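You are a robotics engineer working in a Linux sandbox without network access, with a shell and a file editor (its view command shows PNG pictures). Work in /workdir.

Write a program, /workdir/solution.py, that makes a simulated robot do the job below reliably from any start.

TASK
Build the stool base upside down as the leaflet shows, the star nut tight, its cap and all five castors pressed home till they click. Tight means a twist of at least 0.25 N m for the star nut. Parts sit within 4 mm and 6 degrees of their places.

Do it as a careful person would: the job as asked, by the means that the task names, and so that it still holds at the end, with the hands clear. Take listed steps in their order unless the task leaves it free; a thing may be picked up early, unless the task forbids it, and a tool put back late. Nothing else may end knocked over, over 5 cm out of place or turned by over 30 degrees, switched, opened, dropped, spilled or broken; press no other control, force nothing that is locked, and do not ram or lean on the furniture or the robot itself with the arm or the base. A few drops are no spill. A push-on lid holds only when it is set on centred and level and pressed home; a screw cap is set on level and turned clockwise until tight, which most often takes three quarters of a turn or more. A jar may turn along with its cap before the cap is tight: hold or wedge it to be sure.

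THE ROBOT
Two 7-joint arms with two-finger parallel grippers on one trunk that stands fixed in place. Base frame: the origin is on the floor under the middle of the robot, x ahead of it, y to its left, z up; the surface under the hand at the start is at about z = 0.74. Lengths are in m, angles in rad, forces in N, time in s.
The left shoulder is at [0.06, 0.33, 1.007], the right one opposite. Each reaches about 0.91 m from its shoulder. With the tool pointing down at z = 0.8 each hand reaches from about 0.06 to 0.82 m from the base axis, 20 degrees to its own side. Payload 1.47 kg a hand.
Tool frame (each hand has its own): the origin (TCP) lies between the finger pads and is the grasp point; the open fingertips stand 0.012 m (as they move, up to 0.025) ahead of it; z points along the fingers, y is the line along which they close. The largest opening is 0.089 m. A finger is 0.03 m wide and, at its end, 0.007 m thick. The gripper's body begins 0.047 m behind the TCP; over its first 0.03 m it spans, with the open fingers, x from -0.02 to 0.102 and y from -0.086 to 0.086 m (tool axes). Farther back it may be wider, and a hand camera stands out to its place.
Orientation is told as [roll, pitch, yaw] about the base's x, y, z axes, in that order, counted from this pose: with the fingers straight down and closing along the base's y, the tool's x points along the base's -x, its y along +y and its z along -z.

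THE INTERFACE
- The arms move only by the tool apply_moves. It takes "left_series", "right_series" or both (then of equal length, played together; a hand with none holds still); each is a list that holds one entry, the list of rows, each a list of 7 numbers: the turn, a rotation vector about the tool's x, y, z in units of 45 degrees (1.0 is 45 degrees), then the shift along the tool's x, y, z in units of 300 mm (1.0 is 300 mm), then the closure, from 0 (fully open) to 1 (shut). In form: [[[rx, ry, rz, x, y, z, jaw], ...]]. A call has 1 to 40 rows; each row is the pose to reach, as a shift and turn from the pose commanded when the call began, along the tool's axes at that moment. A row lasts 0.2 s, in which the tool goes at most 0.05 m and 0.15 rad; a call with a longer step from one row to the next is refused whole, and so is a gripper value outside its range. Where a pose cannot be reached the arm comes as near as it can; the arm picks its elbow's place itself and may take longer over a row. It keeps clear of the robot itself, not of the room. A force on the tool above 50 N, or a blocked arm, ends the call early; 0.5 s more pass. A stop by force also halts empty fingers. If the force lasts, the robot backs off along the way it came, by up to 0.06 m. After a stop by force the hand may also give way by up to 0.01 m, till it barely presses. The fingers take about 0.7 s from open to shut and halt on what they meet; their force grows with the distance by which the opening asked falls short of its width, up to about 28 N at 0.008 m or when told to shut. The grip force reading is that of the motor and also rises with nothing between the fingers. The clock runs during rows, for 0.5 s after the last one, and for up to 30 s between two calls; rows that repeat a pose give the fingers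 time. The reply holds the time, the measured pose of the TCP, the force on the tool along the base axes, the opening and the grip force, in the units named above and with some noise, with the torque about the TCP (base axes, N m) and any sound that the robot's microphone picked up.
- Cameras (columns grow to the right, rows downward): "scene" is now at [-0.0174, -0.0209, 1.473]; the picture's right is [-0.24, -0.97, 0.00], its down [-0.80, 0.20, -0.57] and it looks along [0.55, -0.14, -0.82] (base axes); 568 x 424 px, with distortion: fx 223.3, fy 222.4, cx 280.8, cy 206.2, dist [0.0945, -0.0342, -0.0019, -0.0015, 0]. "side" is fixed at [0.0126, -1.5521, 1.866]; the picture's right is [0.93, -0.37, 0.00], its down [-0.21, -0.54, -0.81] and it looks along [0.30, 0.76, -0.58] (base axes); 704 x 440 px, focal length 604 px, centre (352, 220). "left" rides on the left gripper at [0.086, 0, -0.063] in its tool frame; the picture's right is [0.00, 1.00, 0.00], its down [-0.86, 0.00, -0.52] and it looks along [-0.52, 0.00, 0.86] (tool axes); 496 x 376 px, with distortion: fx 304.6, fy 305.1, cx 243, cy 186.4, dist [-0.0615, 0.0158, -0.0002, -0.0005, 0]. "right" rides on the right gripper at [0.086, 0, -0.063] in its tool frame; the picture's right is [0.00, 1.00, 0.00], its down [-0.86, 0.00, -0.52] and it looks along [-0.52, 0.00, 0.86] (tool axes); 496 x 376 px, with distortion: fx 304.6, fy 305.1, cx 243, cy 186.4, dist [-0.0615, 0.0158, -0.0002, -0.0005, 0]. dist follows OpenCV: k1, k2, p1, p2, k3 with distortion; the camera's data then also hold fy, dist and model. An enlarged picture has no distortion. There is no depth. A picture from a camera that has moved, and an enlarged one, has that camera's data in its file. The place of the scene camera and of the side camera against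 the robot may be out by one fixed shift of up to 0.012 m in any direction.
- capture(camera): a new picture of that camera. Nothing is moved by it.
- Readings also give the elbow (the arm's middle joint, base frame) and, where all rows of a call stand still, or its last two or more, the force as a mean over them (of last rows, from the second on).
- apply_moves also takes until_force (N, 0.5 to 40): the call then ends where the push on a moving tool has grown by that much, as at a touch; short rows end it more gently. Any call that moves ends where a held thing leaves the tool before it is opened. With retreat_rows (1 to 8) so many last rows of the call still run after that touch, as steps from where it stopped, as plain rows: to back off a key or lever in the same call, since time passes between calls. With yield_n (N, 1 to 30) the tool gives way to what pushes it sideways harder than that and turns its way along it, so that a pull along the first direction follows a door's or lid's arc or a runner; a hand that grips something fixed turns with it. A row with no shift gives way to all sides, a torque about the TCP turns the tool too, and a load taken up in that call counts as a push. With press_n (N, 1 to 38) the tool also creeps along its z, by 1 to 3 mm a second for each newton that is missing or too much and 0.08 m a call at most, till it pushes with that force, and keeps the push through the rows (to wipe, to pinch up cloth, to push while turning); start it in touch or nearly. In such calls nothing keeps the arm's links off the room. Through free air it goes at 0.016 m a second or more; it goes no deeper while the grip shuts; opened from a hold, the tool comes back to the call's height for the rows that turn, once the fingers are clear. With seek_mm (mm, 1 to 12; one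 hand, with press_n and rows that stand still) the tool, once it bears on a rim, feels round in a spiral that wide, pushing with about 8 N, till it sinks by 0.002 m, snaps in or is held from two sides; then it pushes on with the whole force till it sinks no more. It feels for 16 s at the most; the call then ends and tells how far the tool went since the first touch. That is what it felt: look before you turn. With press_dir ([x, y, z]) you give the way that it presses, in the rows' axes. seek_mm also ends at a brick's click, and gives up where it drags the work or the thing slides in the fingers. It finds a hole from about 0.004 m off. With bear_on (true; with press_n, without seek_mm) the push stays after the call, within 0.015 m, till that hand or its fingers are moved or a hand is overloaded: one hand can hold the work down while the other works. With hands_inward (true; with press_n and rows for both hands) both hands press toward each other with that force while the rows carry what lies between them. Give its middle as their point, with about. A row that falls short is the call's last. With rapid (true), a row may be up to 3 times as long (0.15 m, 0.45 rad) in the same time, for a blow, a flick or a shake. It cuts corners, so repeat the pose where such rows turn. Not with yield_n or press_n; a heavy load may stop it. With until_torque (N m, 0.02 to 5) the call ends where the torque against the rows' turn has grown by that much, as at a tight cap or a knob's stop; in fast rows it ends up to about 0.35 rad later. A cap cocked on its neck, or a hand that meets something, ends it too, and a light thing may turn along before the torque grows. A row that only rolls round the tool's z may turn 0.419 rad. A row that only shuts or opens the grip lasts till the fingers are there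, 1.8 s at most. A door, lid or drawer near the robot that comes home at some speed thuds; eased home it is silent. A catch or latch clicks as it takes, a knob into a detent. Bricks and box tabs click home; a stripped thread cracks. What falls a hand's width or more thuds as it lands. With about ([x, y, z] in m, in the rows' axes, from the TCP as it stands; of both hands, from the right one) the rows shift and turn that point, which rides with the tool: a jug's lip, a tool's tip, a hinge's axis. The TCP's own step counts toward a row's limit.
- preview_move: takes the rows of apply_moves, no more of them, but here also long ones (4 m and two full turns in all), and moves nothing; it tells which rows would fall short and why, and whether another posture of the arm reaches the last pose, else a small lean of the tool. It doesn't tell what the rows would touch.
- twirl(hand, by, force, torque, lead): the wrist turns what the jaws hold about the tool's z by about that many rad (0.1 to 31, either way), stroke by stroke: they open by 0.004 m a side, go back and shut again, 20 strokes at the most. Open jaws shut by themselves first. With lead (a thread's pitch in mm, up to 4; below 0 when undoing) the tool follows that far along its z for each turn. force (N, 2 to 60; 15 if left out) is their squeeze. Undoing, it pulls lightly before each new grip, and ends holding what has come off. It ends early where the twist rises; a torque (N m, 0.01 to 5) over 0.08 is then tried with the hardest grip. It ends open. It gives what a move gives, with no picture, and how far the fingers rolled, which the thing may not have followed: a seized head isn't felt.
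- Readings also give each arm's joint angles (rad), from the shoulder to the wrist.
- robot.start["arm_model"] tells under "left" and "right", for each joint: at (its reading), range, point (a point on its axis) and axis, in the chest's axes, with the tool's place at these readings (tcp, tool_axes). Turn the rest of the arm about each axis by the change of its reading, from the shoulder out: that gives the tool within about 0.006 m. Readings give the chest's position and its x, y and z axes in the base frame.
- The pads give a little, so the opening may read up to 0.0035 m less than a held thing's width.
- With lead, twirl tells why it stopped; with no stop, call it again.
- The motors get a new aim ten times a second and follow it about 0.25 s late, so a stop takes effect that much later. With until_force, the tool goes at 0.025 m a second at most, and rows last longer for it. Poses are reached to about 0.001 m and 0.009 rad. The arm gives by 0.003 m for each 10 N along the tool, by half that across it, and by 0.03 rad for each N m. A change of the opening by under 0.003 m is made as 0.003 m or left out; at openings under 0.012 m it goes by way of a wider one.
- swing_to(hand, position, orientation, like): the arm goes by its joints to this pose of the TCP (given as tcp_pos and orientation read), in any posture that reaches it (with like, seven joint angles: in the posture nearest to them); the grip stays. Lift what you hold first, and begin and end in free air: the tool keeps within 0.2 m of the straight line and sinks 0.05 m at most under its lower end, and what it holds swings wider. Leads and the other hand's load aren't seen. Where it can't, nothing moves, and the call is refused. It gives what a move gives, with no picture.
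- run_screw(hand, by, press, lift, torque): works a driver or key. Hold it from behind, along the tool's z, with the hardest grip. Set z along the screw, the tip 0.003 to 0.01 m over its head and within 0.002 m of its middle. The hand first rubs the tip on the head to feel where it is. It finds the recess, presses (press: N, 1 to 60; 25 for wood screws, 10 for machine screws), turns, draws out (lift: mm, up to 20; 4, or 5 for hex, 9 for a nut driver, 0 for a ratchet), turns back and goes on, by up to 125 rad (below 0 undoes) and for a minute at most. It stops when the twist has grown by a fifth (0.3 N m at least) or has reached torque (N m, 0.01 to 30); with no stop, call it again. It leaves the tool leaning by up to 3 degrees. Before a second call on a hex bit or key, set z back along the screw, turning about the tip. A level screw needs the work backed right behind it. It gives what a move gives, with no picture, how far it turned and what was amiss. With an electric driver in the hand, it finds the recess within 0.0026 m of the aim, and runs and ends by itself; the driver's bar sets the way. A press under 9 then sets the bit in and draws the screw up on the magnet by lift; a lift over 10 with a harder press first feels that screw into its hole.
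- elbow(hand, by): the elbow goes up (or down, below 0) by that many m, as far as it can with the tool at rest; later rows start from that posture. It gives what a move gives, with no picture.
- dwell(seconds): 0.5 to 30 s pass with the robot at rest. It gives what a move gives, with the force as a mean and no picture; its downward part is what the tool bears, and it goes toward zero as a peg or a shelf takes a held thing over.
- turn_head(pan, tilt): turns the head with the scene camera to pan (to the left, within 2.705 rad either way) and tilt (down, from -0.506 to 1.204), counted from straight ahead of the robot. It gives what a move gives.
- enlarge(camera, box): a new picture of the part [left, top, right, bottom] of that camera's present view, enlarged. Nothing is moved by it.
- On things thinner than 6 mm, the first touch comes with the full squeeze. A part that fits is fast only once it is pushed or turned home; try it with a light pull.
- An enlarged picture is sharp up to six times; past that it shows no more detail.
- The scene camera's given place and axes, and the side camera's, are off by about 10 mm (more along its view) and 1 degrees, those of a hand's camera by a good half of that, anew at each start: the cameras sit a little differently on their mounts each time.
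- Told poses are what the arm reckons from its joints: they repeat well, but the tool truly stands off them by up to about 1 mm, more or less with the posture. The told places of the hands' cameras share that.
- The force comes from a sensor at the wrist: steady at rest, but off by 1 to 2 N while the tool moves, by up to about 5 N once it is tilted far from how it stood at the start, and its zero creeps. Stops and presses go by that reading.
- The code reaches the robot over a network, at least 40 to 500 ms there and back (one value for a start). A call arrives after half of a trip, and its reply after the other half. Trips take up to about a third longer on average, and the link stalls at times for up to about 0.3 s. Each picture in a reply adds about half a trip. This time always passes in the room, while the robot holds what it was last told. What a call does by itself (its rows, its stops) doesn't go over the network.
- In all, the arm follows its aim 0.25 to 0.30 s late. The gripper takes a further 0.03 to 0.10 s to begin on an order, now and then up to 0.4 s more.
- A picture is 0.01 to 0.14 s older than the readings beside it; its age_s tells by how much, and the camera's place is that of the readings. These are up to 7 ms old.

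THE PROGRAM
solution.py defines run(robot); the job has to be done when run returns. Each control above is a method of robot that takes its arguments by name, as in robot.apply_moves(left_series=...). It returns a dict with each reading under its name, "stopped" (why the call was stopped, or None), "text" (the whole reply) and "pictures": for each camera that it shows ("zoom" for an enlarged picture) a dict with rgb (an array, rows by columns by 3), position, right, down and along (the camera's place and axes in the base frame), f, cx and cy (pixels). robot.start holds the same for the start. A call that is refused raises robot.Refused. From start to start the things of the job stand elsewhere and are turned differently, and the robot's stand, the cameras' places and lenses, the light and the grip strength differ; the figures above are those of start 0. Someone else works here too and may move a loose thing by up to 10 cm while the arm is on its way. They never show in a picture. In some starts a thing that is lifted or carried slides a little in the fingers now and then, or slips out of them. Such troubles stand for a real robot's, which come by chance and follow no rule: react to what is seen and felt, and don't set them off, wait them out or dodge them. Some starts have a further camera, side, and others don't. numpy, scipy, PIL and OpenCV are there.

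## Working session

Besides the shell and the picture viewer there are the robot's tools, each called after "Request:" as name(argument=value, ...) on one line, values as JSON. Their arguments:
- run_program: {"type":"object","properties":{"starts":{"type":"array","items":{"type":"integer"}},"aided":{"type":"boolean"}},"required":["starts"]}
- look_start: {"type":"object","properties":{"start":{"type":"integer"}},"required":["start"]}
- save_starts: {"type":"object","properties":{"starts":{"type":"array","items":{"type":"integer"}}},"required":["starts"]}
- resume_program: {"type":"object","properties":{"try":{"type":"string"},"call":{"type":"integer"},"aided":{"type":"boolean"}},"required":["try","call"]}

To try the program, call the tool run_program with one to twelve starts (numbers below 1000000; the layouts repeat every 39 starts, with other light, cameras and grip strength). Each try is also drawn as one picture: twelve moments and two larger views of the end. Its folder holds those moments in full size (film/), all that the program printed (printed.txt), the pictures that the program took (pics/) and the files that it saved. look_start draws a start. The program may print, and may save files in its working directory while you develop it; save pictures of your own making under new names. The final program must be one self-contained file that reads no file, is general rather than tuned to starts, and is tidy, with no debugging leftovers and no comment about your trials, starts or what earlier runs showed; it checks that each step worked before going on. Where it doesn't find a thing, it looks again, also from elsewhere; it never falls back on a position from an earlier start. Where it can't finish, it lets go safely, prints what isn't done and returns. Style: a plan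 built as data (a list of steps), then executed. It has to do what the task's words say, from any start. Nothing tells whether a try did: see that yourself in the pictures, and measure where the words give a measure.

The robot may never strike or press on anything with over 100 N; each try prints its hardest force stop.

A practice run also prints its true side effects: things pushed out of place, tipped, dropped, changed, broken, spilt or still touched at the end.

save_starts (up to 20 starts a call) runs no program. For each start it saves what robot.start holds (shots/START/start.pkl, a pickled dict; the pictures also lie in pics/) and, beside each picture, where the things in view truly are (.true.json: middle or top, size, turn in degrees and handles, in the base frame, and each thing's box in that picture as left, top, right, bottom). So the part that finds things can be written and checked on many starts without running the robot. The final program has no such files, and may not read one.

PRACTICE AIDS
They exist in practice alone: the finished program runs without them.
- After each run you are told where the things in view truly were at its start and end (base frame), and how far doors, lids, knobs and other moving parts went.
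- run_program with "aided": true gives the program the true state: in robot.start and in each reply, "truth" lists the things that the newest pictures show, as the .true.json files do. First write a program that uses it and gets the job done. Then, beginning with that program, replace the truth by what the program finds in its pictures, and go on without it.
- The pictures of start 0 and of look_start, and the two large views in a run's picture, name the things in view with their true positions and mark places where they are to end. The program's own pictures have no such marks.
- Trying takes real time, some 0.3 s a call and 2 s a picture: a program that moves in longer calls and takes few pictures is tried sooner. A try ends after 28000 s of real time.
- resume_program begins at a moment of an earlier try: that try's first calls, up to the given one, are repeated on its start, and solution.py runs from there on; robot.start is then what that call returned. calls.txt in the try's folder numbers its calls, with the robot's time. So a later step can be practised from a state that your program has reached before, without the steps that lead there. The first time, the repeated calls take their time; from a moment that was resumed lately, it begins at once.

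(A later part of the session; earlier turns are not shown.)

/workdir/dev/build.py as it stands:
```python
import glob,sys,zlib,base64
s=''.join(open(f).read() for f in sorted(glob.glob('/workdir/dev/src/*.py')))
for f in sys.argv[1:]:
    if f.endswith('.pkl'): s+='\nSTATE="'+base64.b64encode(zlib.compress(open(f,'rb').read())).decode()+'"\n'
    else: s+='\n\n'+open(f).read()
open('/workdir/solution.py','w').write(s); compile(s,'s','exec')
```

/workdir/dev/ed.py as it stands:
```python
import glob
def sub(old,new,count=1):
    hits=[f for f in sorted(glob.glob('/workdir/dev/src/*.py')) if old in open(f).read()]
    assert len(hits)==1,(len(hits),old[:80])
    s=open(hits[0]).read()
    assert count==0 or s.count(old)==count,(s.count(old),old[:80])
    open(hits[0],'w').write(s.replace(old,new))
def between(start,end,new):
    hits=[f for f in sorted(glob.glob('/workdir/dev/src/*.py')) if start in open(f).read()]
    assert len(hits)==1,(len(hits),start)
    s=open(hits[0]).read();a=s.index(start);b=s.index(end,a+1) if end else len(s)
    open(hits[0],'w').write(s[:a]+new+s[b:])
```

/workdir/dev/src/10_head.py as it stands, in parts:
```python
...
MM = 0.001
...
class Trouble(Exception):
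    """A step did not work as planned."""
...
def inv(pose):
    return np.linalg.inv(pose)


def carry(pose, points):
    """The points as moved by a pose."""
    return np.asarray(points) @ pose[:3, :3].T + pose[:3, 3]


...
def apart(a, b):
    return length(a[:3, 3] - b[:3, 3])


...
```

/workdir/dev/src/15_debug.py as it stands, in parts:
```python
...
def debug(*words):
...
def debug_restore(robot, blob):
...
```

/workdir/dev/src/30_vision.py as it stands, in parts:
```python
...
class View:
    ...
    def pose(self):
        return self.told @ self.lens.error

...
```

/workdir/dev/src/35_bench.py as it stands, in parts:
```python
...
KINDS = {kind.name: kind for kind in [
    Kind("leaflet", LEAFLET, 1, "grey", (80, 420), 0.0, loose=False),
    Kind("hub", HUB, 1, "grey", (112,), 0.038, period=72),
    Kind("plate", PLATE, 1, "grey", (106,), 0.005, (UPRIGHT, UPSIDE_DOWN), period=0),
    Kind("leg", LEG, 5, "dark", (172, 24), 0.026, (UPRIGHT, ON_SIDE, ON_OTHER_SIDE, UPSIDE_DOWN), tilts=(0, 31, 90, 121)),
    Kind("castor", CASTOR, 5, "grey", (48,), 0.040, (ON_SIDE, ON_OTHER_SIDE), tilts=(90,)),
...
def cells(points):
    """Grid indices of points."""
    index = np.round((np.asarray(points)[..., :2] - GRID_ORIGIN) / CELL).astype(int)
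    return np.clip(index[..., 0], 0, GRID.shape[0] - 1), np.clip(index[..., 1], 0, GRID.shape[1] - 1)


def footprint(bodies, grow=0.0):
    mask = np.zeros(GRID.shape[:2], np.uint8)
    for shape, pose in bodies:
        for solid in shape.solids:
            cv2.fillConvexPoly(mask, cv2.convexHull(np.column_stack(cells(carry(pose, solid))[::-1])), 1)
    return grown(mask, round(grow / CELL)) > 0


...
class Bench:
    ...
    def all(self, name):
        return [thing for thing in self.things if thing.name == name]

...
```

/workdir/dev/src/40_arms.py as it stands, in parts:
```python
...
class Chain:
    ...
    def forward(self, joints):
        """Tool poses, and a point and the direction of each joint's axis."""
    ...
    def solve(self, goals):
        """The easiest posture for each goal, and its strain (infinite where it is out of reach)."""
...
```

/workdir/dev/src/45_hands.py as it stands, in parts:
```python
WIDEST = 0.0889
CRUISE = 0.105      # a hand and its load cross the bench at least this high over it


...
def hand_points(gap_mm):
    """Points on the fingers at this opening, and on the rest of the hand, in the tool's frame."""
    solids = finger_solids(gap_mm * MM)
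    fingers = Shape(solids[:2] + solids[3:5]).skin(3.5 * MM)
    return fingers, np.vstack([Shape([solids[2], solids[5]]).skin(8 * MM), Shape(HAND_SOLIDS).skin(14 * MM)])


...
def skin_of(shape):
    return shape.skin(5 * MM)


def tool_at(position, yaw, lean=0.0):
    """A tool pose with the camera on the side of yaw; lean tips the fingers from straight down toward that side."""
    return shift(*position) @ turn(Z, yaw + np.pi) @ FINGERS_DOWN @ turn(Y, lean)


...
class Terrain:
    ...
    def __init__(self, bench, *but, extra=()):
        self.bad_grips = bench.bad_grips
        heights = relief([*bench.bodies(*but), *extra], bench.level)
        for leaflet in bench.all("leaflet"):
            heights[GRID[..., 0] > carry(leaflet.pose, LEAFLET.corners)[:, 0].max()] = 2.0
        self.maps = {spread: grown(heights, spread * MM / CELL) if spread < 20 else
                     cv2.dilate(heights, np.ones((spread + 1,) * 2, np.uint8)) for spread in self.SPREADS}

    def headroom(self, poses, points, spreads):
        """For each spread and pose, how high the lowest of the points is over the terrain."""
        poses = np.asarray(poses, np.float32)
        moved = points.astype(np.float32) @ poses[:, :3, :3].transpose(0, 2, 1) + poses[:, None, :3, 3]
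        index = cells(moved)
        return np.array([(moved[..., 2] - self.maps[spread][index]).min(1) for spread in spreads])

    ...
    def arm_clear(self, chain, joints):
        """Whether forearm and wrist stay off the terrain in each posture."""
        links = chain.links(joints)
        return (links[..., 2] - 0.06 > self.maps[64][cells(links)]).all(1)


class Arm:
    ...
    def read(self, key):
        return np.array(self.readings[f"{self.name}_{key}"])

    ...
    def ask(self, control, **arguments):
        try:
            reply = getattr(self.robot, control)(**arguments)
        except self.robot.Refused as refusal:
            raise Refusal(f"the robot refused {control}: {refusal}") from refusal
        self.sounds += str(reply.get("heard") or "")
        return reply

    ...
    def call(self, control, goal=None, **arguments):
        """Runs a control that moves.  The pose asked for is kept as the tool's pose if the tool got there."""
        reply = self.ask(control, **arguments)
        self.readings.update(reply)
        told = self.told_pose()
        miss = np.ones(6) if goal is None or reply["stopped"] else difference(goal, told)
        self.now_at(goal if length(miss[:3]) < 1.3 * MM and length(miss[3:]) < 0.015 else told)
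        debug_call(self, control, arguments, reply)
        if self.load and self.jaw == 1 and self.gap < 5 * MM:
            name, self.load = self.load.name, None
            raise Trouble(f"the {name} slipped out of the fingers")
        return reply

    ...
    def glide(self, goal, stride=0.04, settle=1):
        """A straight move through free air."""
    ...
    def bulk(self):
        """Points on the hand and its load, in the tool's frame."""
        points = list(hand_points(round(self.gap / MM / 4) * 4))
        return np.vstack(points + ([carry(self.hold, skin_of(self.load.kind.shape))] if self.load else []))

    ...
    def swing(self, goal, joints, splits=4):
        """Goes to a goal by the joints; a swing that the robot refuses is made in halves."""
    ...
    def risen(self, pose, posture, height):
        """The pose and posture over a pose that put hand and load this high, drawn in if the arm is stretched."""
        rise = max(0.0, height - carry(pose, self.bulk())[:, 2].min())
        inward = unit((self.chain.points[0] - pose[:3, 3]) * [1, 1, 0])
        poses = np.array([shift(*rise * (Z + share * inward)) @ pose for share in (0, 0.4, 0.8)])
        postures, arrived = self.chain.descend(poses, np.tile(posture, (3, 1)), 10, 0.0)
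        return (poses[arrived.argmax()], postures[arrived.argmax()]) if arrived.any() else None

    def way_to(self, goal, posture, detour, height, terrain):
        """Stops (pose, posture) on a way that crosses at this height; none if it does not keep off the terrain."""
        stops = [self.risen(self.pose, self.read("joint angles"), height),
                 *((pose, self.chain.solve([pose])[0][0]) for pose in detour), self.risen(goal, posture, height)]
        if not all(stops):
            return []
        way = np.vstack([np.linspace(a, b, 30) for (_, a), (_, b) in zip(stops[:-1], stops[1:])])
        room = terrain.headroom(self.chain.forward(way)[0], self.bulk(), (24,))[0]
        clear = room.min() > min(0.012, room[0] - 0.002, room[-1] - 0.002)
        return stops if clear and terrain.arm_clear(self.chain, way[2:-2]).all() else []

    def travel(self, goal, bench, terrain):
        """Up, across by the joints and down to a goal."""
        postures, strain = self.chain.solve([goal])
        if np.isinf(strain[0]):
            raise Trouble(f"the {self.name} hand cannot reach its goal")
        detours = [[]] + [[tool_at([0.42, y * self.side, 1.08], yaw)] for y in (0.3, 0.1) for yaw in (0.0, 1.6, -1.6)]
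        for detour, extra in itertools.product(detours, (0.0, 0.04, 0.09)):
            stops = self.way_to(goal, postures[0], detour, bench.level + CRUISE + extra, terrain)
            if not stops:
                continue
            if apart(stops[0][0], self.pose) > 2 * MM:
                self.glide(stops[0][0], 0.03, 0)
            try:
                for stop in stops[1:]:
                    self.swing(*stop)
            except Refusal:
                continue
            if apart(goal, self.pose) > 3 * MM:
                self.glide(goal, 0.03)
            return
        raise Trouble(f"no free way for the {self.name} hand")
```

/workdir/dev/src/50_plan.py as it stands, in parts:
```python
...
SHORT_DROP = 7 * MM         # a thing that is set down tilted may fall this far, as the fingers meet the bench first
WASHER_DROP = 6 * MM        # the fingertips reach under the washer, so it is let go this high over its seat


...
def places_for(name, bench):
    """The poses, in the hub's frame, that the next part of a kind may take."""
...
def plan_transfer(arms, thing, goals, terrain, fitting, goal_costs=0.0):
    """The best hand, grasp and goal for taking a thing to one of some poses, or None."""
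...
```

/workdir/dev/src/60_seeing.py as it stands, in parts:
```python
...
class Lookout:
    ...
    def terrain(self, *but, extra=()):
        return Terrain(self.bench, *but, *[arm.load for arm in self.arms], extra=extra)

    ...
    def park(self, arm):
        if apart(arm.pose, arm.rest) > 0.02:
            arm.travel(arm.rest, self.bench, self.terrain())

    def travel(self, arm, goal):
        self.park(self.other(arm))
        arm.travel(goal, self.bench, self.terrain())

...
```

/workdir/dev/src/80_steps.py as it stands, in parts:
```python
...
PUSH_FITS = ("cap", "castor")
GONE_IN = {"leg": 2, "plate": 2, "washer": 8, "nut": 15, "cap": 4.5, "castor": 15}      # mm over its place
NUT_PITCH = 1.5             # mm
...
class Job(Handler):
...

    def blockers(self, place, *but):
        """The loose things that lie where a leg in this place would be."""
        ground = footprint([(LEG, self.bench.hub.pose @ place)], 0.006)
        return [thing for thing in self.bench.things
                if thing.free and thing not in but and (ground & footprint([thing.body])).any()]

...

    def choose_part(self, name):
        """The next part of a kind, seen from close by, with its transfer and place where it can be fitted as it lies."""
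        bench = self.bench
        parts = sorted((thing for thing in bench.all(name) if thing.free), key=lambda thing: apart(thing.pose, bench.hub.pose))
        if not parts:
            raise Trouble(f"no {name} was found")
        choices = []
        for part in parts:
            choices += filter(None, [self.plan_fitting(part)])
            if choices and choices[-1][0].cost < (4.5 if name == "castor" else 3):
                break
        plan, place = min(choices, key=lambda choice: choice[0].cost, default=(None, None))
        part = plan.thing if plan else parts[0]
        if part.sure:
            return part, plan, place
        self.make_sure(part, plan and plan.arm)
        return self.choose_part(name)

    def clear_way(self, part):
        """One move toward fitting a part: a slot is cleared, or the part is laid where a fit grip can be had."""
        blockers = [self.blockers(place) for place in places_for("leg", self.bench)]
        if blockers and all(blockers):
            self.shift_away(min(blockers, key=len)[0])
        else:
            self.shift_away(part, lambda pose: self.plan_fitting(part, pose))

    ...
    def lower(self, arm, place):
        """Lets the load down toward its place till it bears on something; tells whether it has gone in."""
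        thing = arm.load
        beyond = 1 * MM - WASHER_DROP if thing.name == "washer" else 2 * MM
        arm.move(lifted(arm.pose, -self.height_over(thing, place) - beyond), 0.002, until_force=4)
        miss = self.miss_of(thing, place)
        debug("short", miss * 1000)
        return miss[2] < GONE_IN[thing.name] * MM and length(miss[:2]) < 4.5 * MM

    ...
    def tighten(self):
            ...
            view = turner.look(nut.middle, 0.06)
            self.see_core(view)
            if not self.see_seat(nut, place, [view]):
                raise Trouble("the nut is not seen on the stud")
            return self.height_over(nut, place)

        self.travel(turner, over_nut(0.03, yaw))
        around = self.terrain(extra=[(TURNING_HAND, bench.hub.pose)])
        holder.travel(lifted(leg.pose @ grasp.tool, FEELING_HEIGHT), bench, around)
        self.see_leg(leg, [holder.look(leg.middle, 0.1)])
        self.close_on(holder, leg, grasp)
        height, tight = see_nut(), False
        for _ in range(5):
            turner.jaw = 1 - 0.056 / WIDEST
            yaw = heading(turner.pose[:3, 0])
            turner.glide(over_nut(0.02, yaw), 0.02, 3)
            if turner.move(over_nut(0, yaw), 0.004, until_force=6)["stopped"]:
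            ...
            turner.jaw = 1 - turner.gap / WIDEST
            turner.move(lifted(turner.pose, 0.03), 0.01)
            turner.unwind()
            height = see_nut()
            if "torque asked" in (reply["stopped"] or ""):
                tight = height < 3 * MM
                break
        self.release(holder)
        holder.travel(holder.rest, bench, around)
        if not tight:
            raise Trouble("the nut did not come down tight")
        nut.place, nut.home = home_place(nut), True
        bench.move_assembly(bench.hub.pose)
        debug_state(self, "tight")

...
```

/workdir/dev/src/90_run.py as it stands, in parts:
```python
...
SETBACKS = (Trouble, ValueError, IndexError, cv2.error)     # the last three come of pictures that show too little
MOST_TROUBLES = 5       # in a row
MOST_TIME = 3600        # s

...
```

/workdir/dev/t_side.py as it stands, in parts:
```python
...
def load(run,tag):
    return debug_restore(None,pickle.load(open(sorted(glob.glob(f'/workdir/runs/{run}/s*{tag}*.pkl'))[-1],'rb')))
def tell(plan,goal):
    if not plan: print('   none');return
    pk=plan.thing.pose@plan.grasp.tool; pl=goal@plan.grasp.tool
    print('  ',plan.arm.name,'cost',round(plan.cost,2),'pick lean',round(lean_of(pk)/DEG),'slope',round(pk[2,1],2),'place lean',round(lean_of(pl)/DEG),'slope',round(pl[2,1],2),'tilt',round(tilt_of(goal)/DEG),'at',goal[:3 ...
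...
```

View /workdir/dev/m.png

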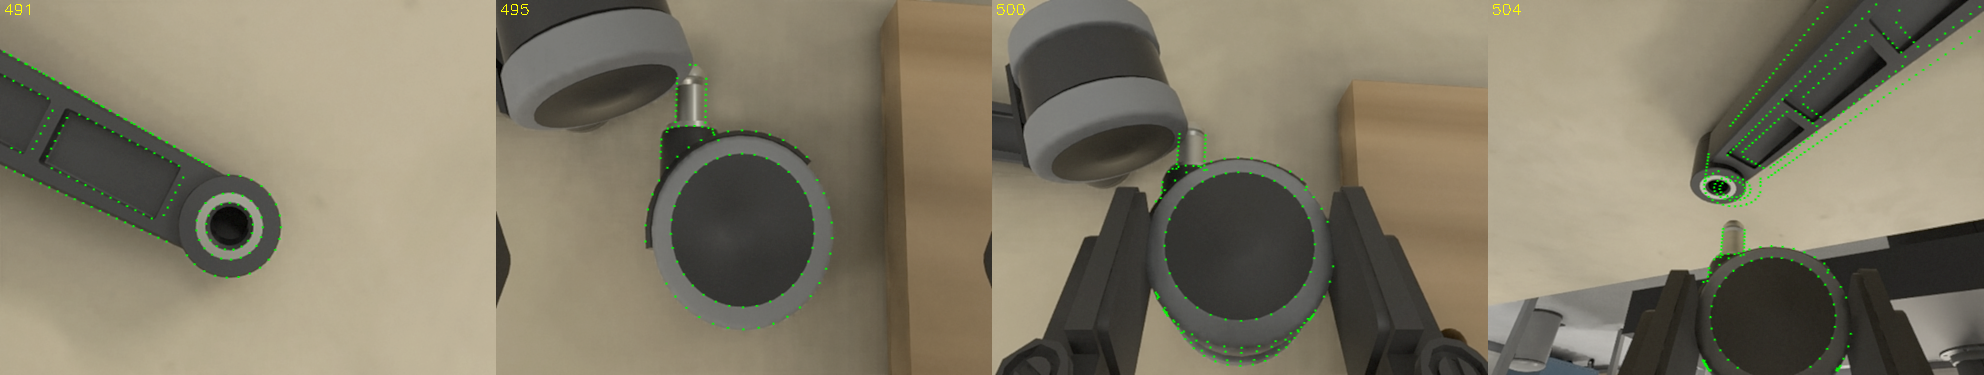

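```bash
cd /workdir/dev; cp -r src src_old5; cat src/35_bench.py
```

```text
# ---------------------------------------------------------------------------------------------- bench

CELL = 2 * MM
GRID_ORIGIN = np.array([0.10, -0.90])
GRID = GRID_ORIGIN + CELL * np.stack(np.mgrid[:520, :830], -1)
UPRIGHT, UPSIDE_DOWN = np.eye(4), turn(X, np.pi)
LEG_YAWS = np.add.outer([0, 180], [-4, -2, 0, 2, 4]).ravel() * DEG
PEG_SEAT = 18.3 * MM        # how high the washer lies on its peg
ON_SIDE, ON_OTHER_SIDE = turn(X, 90 * DEG), turn(X, -90 * DEG)


@dataclass(eq=False)
class Kind:
    """A sort of thing: how it looks from above, and the ways it can rest on a level top."""
    name: str
    shape: Shape
    count: int
    colour: str
    patch: tuple            # length and width of its colour patch, in mm; one number for a disc
    patch_height: float
    rests: tuple = (UPRIGHT,)
    period: float = 360     # it looks the same after this turn about its z, in degrees (0: after any)
    tilts: tuple = (0,)     # it is let go at one of these angles about its x, best first, and falls into a rest
    loose: bool = True      # one of the job's parts, which the hands may move

    @property
    def middle(self):
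        """The middle of its bulk: on the axis of a round thing, between the wheels of a castor."""
        return self.shape.middle * ((0, 0, 0) if self.name == "castor" else (1, 1, 1) if self.period == 360 else Z)

    def resting(self, rest, x, y, level, yaw=0.0):
        """The pose in one of its rests, with its middle over x, y."""
        pose = turn(Z, yaw) @ rest
        middle = carry(pose, self.middle)
        return grounded(self.shape, shift(x - middle[0], y - middle[1]) @ pose, level)

    def yaws(self, rest, step):
        period = self.period if abs(rest[2, 2]) > 0.99 else 360
        return np.arange(0, max(period, 1), step) * DEG

    def any_way(self, pose):
        """Turns that cover the ways in which a thing may lean on something; a leg keeps the heading of this pose."""
        if self.name == "leg":
            return [turn(Z, heading(pose[:3, 0]) + yaw) @ turn(Y, pitch * DEG) @ turn(X, roll * DEG)
                    for yaw in LEG_YAWS[::2] for pitch in range(-24, 25, 8) for roll in range(0, 360, 20)]
        heights = np.linspace(1, -1, 130)
        around = np.sqrt(1 - heights ** 2) * np.exp(2.4j * np.arange(len(heights)))
        return [swing(Z, up) @ turn(Z, yaw) for up in np.column_stack([around.real, around.imag, heights])
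                for yaw in self.yaws(UPRIGHT, 18)]


KINDS = {kind.name: kind for kind in [
    Kind("leaflet", LEAFLET, 1, "grey", (80, 420), 0.0, loose=False),
    Kind("hub", HUB, 1, "grey", (112,), 0.038, period=72),
    Kind("plate", PLATE, 1, "grey", (106,), 0.005, (UPRIGHT, UPSIDE_DOWN), period=0),
    Kind("leg", LEG, 5, "dark", (172, 24), 0.026, (UPRIGHT, ON_SIDE, ON_OTHER_SIDE, UPSIDE_DOWN), tilts=(0, 31, 90, 121)),
    Kind("castor", CASTOR, 5, "grey", (48,), 0.040, (ON_SIDE, ON_OTHER_SIDE), tilts=(90,)),
    Kind("nut", NUT, 1, "red", (38,), 0.014, (UPRIGHT, UPSIDE_DOWN), period=72),
    Kind("washer", WASHER, 1, "yellow", (28,), 0.020, period=0),
    Kind("cap", CAP, 1, "yellow", (16,), 0.012, (UPRIGHT, UPSIDE_DOWN, ON_SIDE), period=0, tilts=(0, 25, 90)),
    Kind("block", BLOCK, 1, "wood", (210, 160), 0.028, loose=False),
    Kind("peg board", PEG_BOARD, 1, "wood", (190, 56), 0.008, loose=False)]}


@dataclass(eq=False)
class Thing:
    kind: Kind
    pose: np.ndarray
    score: float = np.inf       # how well it matched the pictures of the whole bench
    sure: bool = False          # its pose is known well enough to take hold of it
    place: np.ndarray = None    # its pose in the hub's frame, once it is fitted
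    clicked: bool = False       # it was heard to click, or has had the firmest push
    home: bool = False          # it is all the way down, tight or clicked

    @property
    def name(self):
        return self.kind.name

    @property
    def free(self):
        return self.kind.loose and self.place is None

    @property
    def lies_well(self):
        """Whether it lies in the rest from which it is fitted: a castor on its side, all else upright."""
        up = self.pose[2, :3]
        return (abs(up[1]) if self.name == "castor" else up[2]) > np.cos(6 * DEG)

    @property
    def body(self):
        return self.kind.shape, self.pose

    @property
    def middle(self):
        return carry(self.pose, self.kind.middle)


def cells(points):
    """Grid indices of points."""
    index = np.round((np.asarray(points)[..., :2] - GRID_ORIGIN) / CELL).astype(int)
    return np.clip(index[..., 0], 0, GRID.shape[0] - 1), np.clip(index[..., 1], 0, GRID.shape[1] - 1)


def footprint(bodies, grow=0.0):
    mask = np.zeros(GRID.shape[:2], np.uint8)
    for shape, pose in bodies:
        for solid in shape.solids:
            cv2.fillConvexPoly(mask, cv2.convexHull(np.column_stack(cells(carry(pose, solid))[::-1])), 1)
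    return grown(mask, round(grow / CELL)) > 0


def room_in(mask):
    """How far each cell lies from the nearest one outside the mask."""
    return cv2.distanceTransform(mask.astype(np.uint8), cv2.DIST_L2, 5) * CELL


def relief(bodies, level):
    """The height of the top of the bodies over each cell of the grid."""
    heights = np.full(GRID.shape[:2], level, np.float32)
    for shape, pose in bodies:
        under = footprint([(shape, pose)])
        origins = carry(inv(pose), np.insert(GRID[under], 2, 2.0, 1))
        heights[under] = np.maximum(heights[under], 2.0 - shape.entry(origins, -pose[2:3, :3], -0.5 * MM))
    return heights


def evidence(views, colour, height, hidden_by=(), finger_margin=6):
    """For each cell, the share of the views that show this colour at its height; steep views count most."""
    votes, weights = np.zeros((2, *GRID.shape[:2]), np.float32)
    for view in views:
        pixels = view.project(np.dstack([GRID, np.broadcast_to(height, votes.shape)]))
        clear = ~(view.covered([view.fingers], finger_margin) | view.covered(hidden_by, 3 * MM * view.focal / 0.4))
        slant = length(GRID - view.pose[:2, 3]) / (view.pose[2, 3] - height)
        weight = sampled(clear.astype(np.float32), pixels) / (1 + slant ** 2) ** 3
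        votes += weight * sampled(view.colours[colour].astype(np.float32), pixels)
        weights += weight
    return votes / (weights + 0.003)


def patch_kernel(patch, yaw):
    """Weights that answer with 1 to a patch of this size and heading that stands free."""
    half = np.array(patch) / 2
    span = int((length(half) + 12) * MM / CELL)
    offsets = np.stack(np.mgrid[-span:span + 1, -span:span + 1], -1) * CELL / MM @ turn(Z, yaw)[:2, :2]
    outside = length(offsets) - half[0] if len(patch) == 1 else (np.abs(offsets) - half).max(-1)
    inner, ring = outside <= 0, (outside > 3) & (outside < 11)
    return (inner / inner.sum() - 0.7 * ring / ring.sum()).astype(np.float32)


def patches(votes, patch, count, allowed):
    """The places (x, y, heading, score) where the votes form such a patch, best first."""
    yaws = np.arange(0, 180, 3 if len(patch) == 2 else 180) * DEG
    scores, headings = np.full(votes.shape, -1, np.float32), np.zeros(votes.shape)
    for yaw in yaws:
        score = cv2.filter2D(votes, -1, patch_kernel(patch, yaw), borderType=cv2.BORDER_CONSTANT)
        headings[score > scores] = yaw
        scores = np.maximum(scores, score)
    scores[~allowed] = -1
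    found = []
    while len(found) < count and scores.max() > 0.3:
        best = np.unravel_index(scores.argmax(), scores.shape)
        found.append((*GRID[best], headings[best], scores[best]))
        offsets = np.abs((GRID - GRID[best]) @ turn(Z, headings[best])[:2, :2]) / MM
        scores[(offsets[..., 0] < 0.85 * patch[0]) & (offsets[..., 1] < patch[-1])] = -1
    return found


def learn_bench_hue(views, level):
    """The commonest hue in front of the robot."""
    pixels = np.stack(np.meshgrid(np.arange(0, views[0].size[0], 4), np.arange(0, views[0].size[1] * 2 // 3, 4)), -1)
    hues = []
    for view in views:
        ahead = (np.abs(view.on_plane(pixels, level)[..., :2] - [0.56, -0.08]) < [0.18, 0.45]).all(-1)
        hues.append(view.hue()[0][pixels[..., 1], pixels[..., 0]][ahead])
    hues = np.vstack(hues)
    hue = np.median(hues, 0)
    for radius in (0.1, 0.06, 0.04, 0.04):
        hue = hues[length(hues - hue) < radius].mean(0)
    return hue


def facing(views, point, count=3):
    """Those of the views that show a point best."""
    def slant(view):
        pixel = view.project(point)
        column, row = np.clip(pixel, 0, view.size - 1).astype(int)
        hidden = not view.shows(pixel, 12) or view.covered([view.fingers], 20)[row, column]
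        return length(unit(point - view.pose[:3, 3])[:2]) + 0.5 * (not view.shows(pixel, 45)) + 10 * hidden

    ranked = sorted(views, key=slant)
    return ranked[:1] + [view for view in ranked[1:count] if slant(view) < 10]


class Bench:
    """The bench top and what is on it."""

    def __init__(self, level):
        self.level = level
        self.top = np.ones(GRID.shape[:2], bool)
        self.things = []
        self.bad_grips = []     # tool poses in which taking hold of something failed

    def all(self, name):
        return [thing for thing in self.things if thing.name == name]

    def fitted(self, name):
        return [thing for thing in self.assembly() if thing.name == name]

    @property
    def hub(self):
        if not self.all("hub"):
            raise Trouble("the hub was not found")
        return self.all("hub")[0]

    def assembly(self):
        """The hub and what is fitted to it."""
        return [thing for thing in self.things if thing.place is not None]

    def move_assembly(self, pose):
        for thing in self.assembly():
            thing.pose = pose @ thing.place

    def bodies(self, *but):
        return [thing.body for thing in self.things if thing not in but]

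    def find_top(self, views, finger_margin):
        bare = evidence(views, "bench", self.level, finger_margin=finger_margin) > 0.4
        bare = cv2.morphologyEx(bare.astype(np.uint8), cv2.MORPH_OPEN, np.ones((5, 5), np.uint8))
        _, labels, stats, _ = cv2.connectedComponentsWithStats(bare)
        largest = np.argwhere(labels == 1 + stats[1:, cv2.CC_STAT_AREA].argmax())[:, ::-1].astype(np.int32)
        corners = cv2.boxPoints(cv2.minAreaRect(largest)).round().astype(np.int32)
        self.top = cv2.fillConvexPoly(np.zeros_like(bare), corners, 1) > 0

    def find_leaflet(self, views, finger_margin):
        """The leaflet's foot is a long straight border with bare bench before it and none behind."""
        covered = 1 - evidence(views, "bench", self.level, finger_margin=finger_margin)
        span = int(0.24 / CELL)
        offsets = np.stack(np.mgrid[-span:span + 1, -span:span + 1], -1) * CELL
        best = (0.0, None)
        for yaw in np.arange(-30, 31, 1.5) * DEG:
            depth, side = (offsets @ turn(Z, yaw)[:2, :2]).transpose(2, 0, 1)
            foot = (depth > 0) & (depth < 0.03) & (np.abs(side) < 0.21)
            before = (depth > -0.02) & (depth < 0.02) & (np.abs(side) < 0.23) & ~foot
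            scores = cv2.filter2D(covered, -1, (foot / foot.sum() - before / before.sum()).astype(np.float32))
            scores[~self.inside(0.05)] = 0
            if scores.max() > best[0]:
                x, y = GRID[np.unravel_index(scores.argmax(), scores.shape)]
                best = scores.max(), shift(x, y, self.level) @ turn(Z, yaw)
        return [Thing(KINDS["leaflet"], best[1])] if best[0] > 0.5 else []

    def supports(self, x, y, *but):
        """The levels on which a thing at x, y may rest: the bench, and whatever else lies there."""
        near = [thing.body for thing in self.things if thing not in but and thing.name != "leaflet"
                and length(thing.middle[:2] - [x, y]) < thing.kind.shape.radius + 0.012]
        heights = relief(near, self.level)[length(GRID - [x, y]) < 0.012]
        top = np.percentile(heights, 70)
        return [self.level] + [top] * int(top > self.level + 2 * MM)

    def guesses(self, kind, x, y, *but, yaws=None):
        """Poses for a thing seen at x, y: in each of its rests, on each support."""
        levels = self.supports(x, y, *but) + [self.level + PEG_SEAT] * (kind.name == "washer")
        return [kind.resting(rest, x, y, level, yaw) for rest in kind.rests for level in levels
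                for yaw in (kind.yaws(rest, 8) if yaws is None else yaws)]

    def find(self, kind, views, mirages=(), calibrated=True):
        """Adds the things of a kind that the views show, as many as are missing, but none at these mirages."""
        missing, margin = kind.count - len(self.all(kind.name)), 8 if calibrated else 25
        if missing < 1:
            return
        if kind.name == "leaflet":
            self.things += self.find_leaflet(views, margin)
            return
        known = [thing for thing in self.things if thing.kind.colour != "wood" or kind.colour == "wood"]
        bright = kind.colour in ("red", "yellow")
        heights = relief([thing.body for thing in self.assembly() if bright], self.level) + kind.patch_height
        hidden_by = [thing.body for thing in known if not bright or thing.kind.colour == kind.colour]
        votes = evidence(views, kind.colour, heights, hidden_by, margin)
        allowed = self.inside(0.004) & ~footprint([thing.body for thing in mirages if thing.kind is kind])
        found = []
        for x, y, yaw, score in patches(votes, kind.patch, missing + 2 * kind.loose, allowed):
            if not kind.loose:
                found.append(Thing(kind, kind.resting(UPRIGHT, x, y, self.level, yaw), score))
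                continue
            yaws = yaw + LEG_YAWS if kind.name == "leg" else None
            near = facing(views, np.array([x, y, heights[cells([x, y])]]), 3 if calibrated else 1)
            pose, agreement = locate(alone(kind.shape), self.guesses(kind, x, y, yaws=yaws), near,
                                     0.012 if calibrated else 0.04, RESTING if calibrated else LEVEL,
                                     [thing.body for thing in known])
            score += agreement * (3 if kind.name == "hub" else 1) - 0.25
            plain = kind.name == "leg" and tilt_of(pose) < 1 * DEG and agreement > 0.55 and score > 1.0
            found.append(Thing(kind, pose, score, sure=plain))
            debug("found", kind.name, found[-1].middle.round(4), round(score, 2), round(agreement, 2), round(tilt_of(pose) / DEG))
        for thing in sorted(found, key=lambda thing: -thing.score):
            rivals = [other for other in self.all(kind.name) if length(other.middle - thing.middle) < 0.03]
            if thing.score > 0.4 and not rivals and len(self.all(kind.name)) < kind.count:
                self.things.append(thing)

    def inside(self, margin):
        """The cells that lie this far inside the edge of the bench top."""
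        return room_in(self.top) > margin


def calibrate(views, poses, level):
    """The mount error of a camera, and the hub's true pose, from the poses in which its views show the hub."""
    marks = np.array([[0, 0, 38], [50, 0, 38], [-50, 0, 38], [0, 50, 38], [0, -50, 38]]) * MM
    seen = [carry(inv(view.pose) @ pose, marks) for view, pose in zip(views, poses)]

    def unpack(values):
        return nudged(np.eye(4), values[:6]), shift(*values[6:9]) @ turn(Z, values[9])

    def misses(values):
        error, hub = unpack(values)
        rows = []
        for view, points in zip(views, seen):
            miss = carry(inv(view.told @ error) @ hub, marks) - points
            distance, ray = length(points[0]), unit(points[0])
            rows.append((miss - 0.7 * np.outer(miss @ ray, ray)).ravel() / (0.15 * MM + 0.001 * distance))
        return np.concatenate(rows + [values[:3] / 0.012, values[3:6] / (1.2 * DEG), [(values[8] - level) / 0.004]])

    start = np.concatenate([np.zeros(6), poses[-1][:3, 3], [heading(poses[-1][:3, 0])]])
    values = least_squares(misses, start, loss="soft_l1", x_scale=0.01).x
    worst = np.sqrt((misses(values)[:-7].reshape(len(views), -1) ** 2).mean(1))
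    return *unpack(values), worst
```

```bash
cd /workdir/dev; cat > e1.py <<'E'
from ed import *
sub('''        reply = self.ask(control, **arguments)
        self.readings.update(reply)
        told''','''        gap, reply = self.gap, self.ask(control, **arguments)
        self.readings.update(reply)
        told''')
sub('''        if self.load and self.jaw == 1 and self.gap < 5 * MM:
''','''        if self.load and self.jaw == 1 and (self.gap < 0.75 * gap or "left the tool" in str(reply["stopped"])):
''')
sub('''WASHER_DROP = 6 * MM        # the fingertips reach under the washer, so it is let go this high over its seat
''','''WASHER_DROP = 0.01          # the fingertips reach under the washer, so it is let go up to this high over its seat
''')
sub('''        beyond = 1 * MM - WASHER_DROP if thing.name == "washer" else 2 * MM
''','''        overhang = -carry(inv(arm.hold), hand_points(30)[0])[:, 2].min()
        beyond = -max(overhang, 0) - 1.5 * MM if thing.name == "washer" else 2 * MM
''')
sub('"washer": 8, "nut": 15','"washer": 12, "nut": 15')
sub('''CRUISE = 0.105      # a hand and its load cross the bench at least this high over it
''','''CRUISE = 0.105      # a hand crosses the bench at least this high over it
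LOW_CRUISE = (0.06, 0.08)       # or this high with a load, if the way is plainly free: what slips then falls less far
''')
sub('''        self.bad_grips = bench.bad_grips
        heights''','''        self.bad_grips, self.level = bench.bad_grips, bench.level
        heights''')
between('    def way_to(self','\n\n\n','''    def way_to(self, goal, posture, detour, height, terrain):
        """Stops (pose, posture) on a way that crosses at this height; none if it does not keep off the terrain."""
        stops = [self.risen(self.pose, self.read("joint angles"), terrain.level + height),
                 *((pose, self.chain.solve([pose])[0][0]) for pose in detour),
                 self.risen(goal, posture, terrain.level + height)]
        if not all(stops):
            return []
        way = np.vstack([np.linspace(a, b, 30) for (_, a), (_, b) in zip(stops[:-1], stops[1:])])
        room = terrain.headroom(self.chain.forward(way)[0], self.bulk(), (24,))[0]
        needed = 0.018 if height < CRUISE else min(0.012, room[0] - 0.002, room[-1] - 0.002)
        return stops if room.min() > needed and terrain.arm_clear(self.chain, way[2:-2]).all() else []

    def travel(self, goal, terrain):
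        """Up, across by the joints and down to a goal."""
        postures, strain = self.chain.solve([goal])
        if np.isinf(strain[0]):
            raise Trouble(f"the {self.name} hand cannot reach its goal")
        detours = [[]] + [[tool_at([0.42, y * self.side, 1.08], yaw)] for y in (0.3, 0.1) for yaw in (0.0, 1.6, -1.6)]
        low_ways = [([], height) for height in LOW_CRUISE if self.load]
        for detour, height in low_ways + list(itertools.product(detours, CRUISE + np.array([0.0, 0.04, 0.09]))):
            stops = self.way_to(goal, postures[0], detour, height, terrain)
            if not stops:
                continue
            if self.load: debug("carry", height, len(detour))
            if apart(stops[0][0], self.pose) > 2 * MM:
                self.glide(stops[0][0], 0.03, 0)
            try:
                for stop in stops[1:]:
                    self.swing(*stop)
            except Refusal:
                continue
            if apart(goal, self.pose) > 3 * MM:
                self.glide(goal, 0.03)
            return
        raise Trouble(f"no free way for the {self.name} hand")''')
sub('arm.travel(arm.rest, self.bench, self.terrain())','arm.travel(arm.rest, self.terrain())')
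sub('arm.travel(goal, self.bench, self.terrain())','arm.travel(goal, self.terrain())')
sub('FEELING_HEIGHT), bench, around)','FEELING_HEIGHT), around)')
sub('holder.travel(holder.rest, bench, around)','holder.travel(holder.rest, around)')
between('    def blockers(self','    def choose_part','''    def blockers(self, name, places, *but):
        """For each of some places, the loose things that lie where a part of this kind would be, or under it."""
        hub, skin = self.bench.hub.pose, skin_of(KINDS[name].shape)
        grounds = [(thing, footprint([thing.body], 0.006)) for thing in self.bench.things if thing.free and thing not in but]
        return [[thing for thing, ground in grounds if ground[cells(carry(hub @ place, skin))].any()] for place in places]

    def plan_fitting(self, thing, pose=None):
        """The best transfer of a part to a place in the assembly, and that place; with a pose, as if it lay so."""
        part = thing if pose is None else replace(thing, pose=pose)
        if part.name == "castor" and not part.lies_well:    # only on its side does it show just where its stem is
            return None
        places = places_for(part.name, self.bench)
        if part.name in ("leg", "castor"):
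            places = [place for place, others in zip(places, self.blockers(part.name, places, thing)) if not others]
        plan = plan_transfer(self.arms, part, [self.bench.hub.pose @ place for place in places], self.terrain(thing), True)
        debug("plan", thing.name, part.middle, plan and plan.cost)
        return (plan, places[plan.goal]) if plan else None

''')
sub('''        blockers = [self.blockers(place) for place in places_for("leg", self.bench)]
''','''        blockers = self.blockers("leg", places_for("leg", self.bench))
''')
sub('MOST_TROUBLES = 5 ','MOST_TROUBLES = 7 ')
sub('MOST_TIME = 3600 ','MOST_TIME = 4500 ')
E
python3 e1.py; tail -c 300 src/45_hands.py; cat > t_a.py <<'E'
from t_side import *
job=debug_restore(None,pickle.load(open('/workdir/runs/020_start136/s0219_plate_done.pkl','rb')))
b=job.bench;w=b.all('washer')[0]
plan,place=job.plan_fitting(w);tell(plan,b.hub.pose@place)
for f in sorted(glob.glob('/workdir/runs/020_start121/s*press_the_five*.pkl'))[:3]:
    job=debug_restore(None,pickle.load(open(f,'rb')));b=job.bench
    t0=time.time();pl=places_for('castor',b);bl=job.blockers('castor',pl);print(len(pl),sum(map(bool,bl)),time.time()-t0)
    for c in b.all('castor'):
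        if c.free:
            r=job.plan_fitting(c)
            if r: tell(r[0],b.hub.pose@r[1])
E
python3 t_a.py
```

```text
               for stop in stops[1:]:
                    self.swing(*stop)
            except Refusal:
                continue
            if apart(goal, self.pose) > 3 * MM:
                self.glide(goal, 0.03)
            return
        raise Trouble(f"no free way for the {self.name} hand")


plan washer [0.8157 0.3126 0.7591] 1.419
   left cost 1.42 pick lean 15 slope -0.0 place lean 15 slope 0.0 tilt 0 at [0.591 0.06  0.791] tcp in thing [-5.014 -0.884 20.001] w 30.0
90 9 0.05685281753540039
plan castor [ 0.4708 -0.2454  0.7634] 3.618
   left cost 3.62 pick lean 55 slope 0.0 place lean 35 slope 0.0 tilt 0 at [0.408 0.155 0.803] tcp in thing [  0.    -21.376   3.411] w 51.0
plan castor [ 0.5328 -0.5169  0.7633] 2.612
   right cost 2.61 pick lean 45 slope -0.0 place lean 45 slope -0.0 tilt 0 at [ 0.35  -0.046  0.804] tcp in thing [  0.    -14.472   5.988] w 51.0
plan castor [ 0.4525 -0.0849  0.7635] 3.449
   right cost 3.45 pick lean 45 slope 0.0 place lean 45 slope 0.0 tilt 0 at [ 0.348 -0.052  0.804] tcp in thing [  0.    -19.775   7.048] w 51.0
plan castor [ 0.348  -0.1751  0.7636] 4.132
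   right cost 4.13 pick lean 45 slope 0.0 place lean 45 slope 0.0 tilt 0 at [ 0.348 -0.052  0.804] tcp in thing [ 0.    -3.866  3.865] w 51.0
plan castor [ 0.5733 -0.2276  0.7634] 3.499
   right cost 3.5 pick lean 45 slope 0.0 place lean 45 slope -0.0 tilt 0 at [ 0.35  -0.046  0.804] tcp in thing [  0.    -14.472   5.988] w 51.0
72 9 0.012330293655395508
plan castor [ 0.4708 -0.2454  0.7634] 3.618
   left cost 3.62 pick lean 55 slope 0.0 place lean 35 slope 0.0 tilt 0 at [0.408 0.155 0.803] tcp in thing [  0.    -21.376   3.411] w 51.0
plan castor [ 0.5328 -0.5169  0.7633] 2.633
   right cost 2.63 pick lean 55 slope -0.0 place lean 35 slope -0.0 tilt 0 at [0.643 0.176 0.803] tcp in thing [  0.    -14.003   8.574] w 51.0
plan castor [ 0.348  -0.1751  0.7636] 4.181
   right cost 4.18 pick lean 45 slope 0.0 place lean 45 slope -0.0 tilt 0 at [0.643 0.176 0.803] tcp in thing [ 0.    -3.866  3.865] w 51.0
plan castor [ 0.5733 -0.2276  0.7634] 3.534
   right cost 3.53 pick lean 45 slope 0.0 place lean 45 slope -0.0 tilt 0 at [0.643 0.176 0.803] tcp in thing [  0.    -14.472   5.988] w 51.0
54 0 0.00844573974609375
plan castor [ 0.4708 -0.2454  0.7634] 3.668
   left cost 3.67 pick lean 55 slope 0.0 place lean 35 slope 0.0 tilt 0 at [0.408 0.155 0.803] tcp in thing [  0.    -23.671   6.687] w 51.0
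plan castor [ 0.5328 -0.5169  0.7633] 2.633
   right cost 2.63 pick lean 55 slope -0.0 place lean 35 slope -0.0 tilt 0 at [0.643 0.176 0.803] tcp in thing [  0.    -14.003   8.574] w 51.0
plan castor [ 0.348  -0.1751  0.7636] 4.181
   right cost 4.18 pick lean 45 slope 0.0 place lean 45 slope -0.0 tilt 0 at [0.643 0.176 0.803] tcp in thing [ 0.    -3.866  3.865] w 51.0
```

```bash
cd /workdir/dev; python3 build.py && python3 -m pyflakes ../solution.py 2>/dev/null | head
```

```text
(no output)
```

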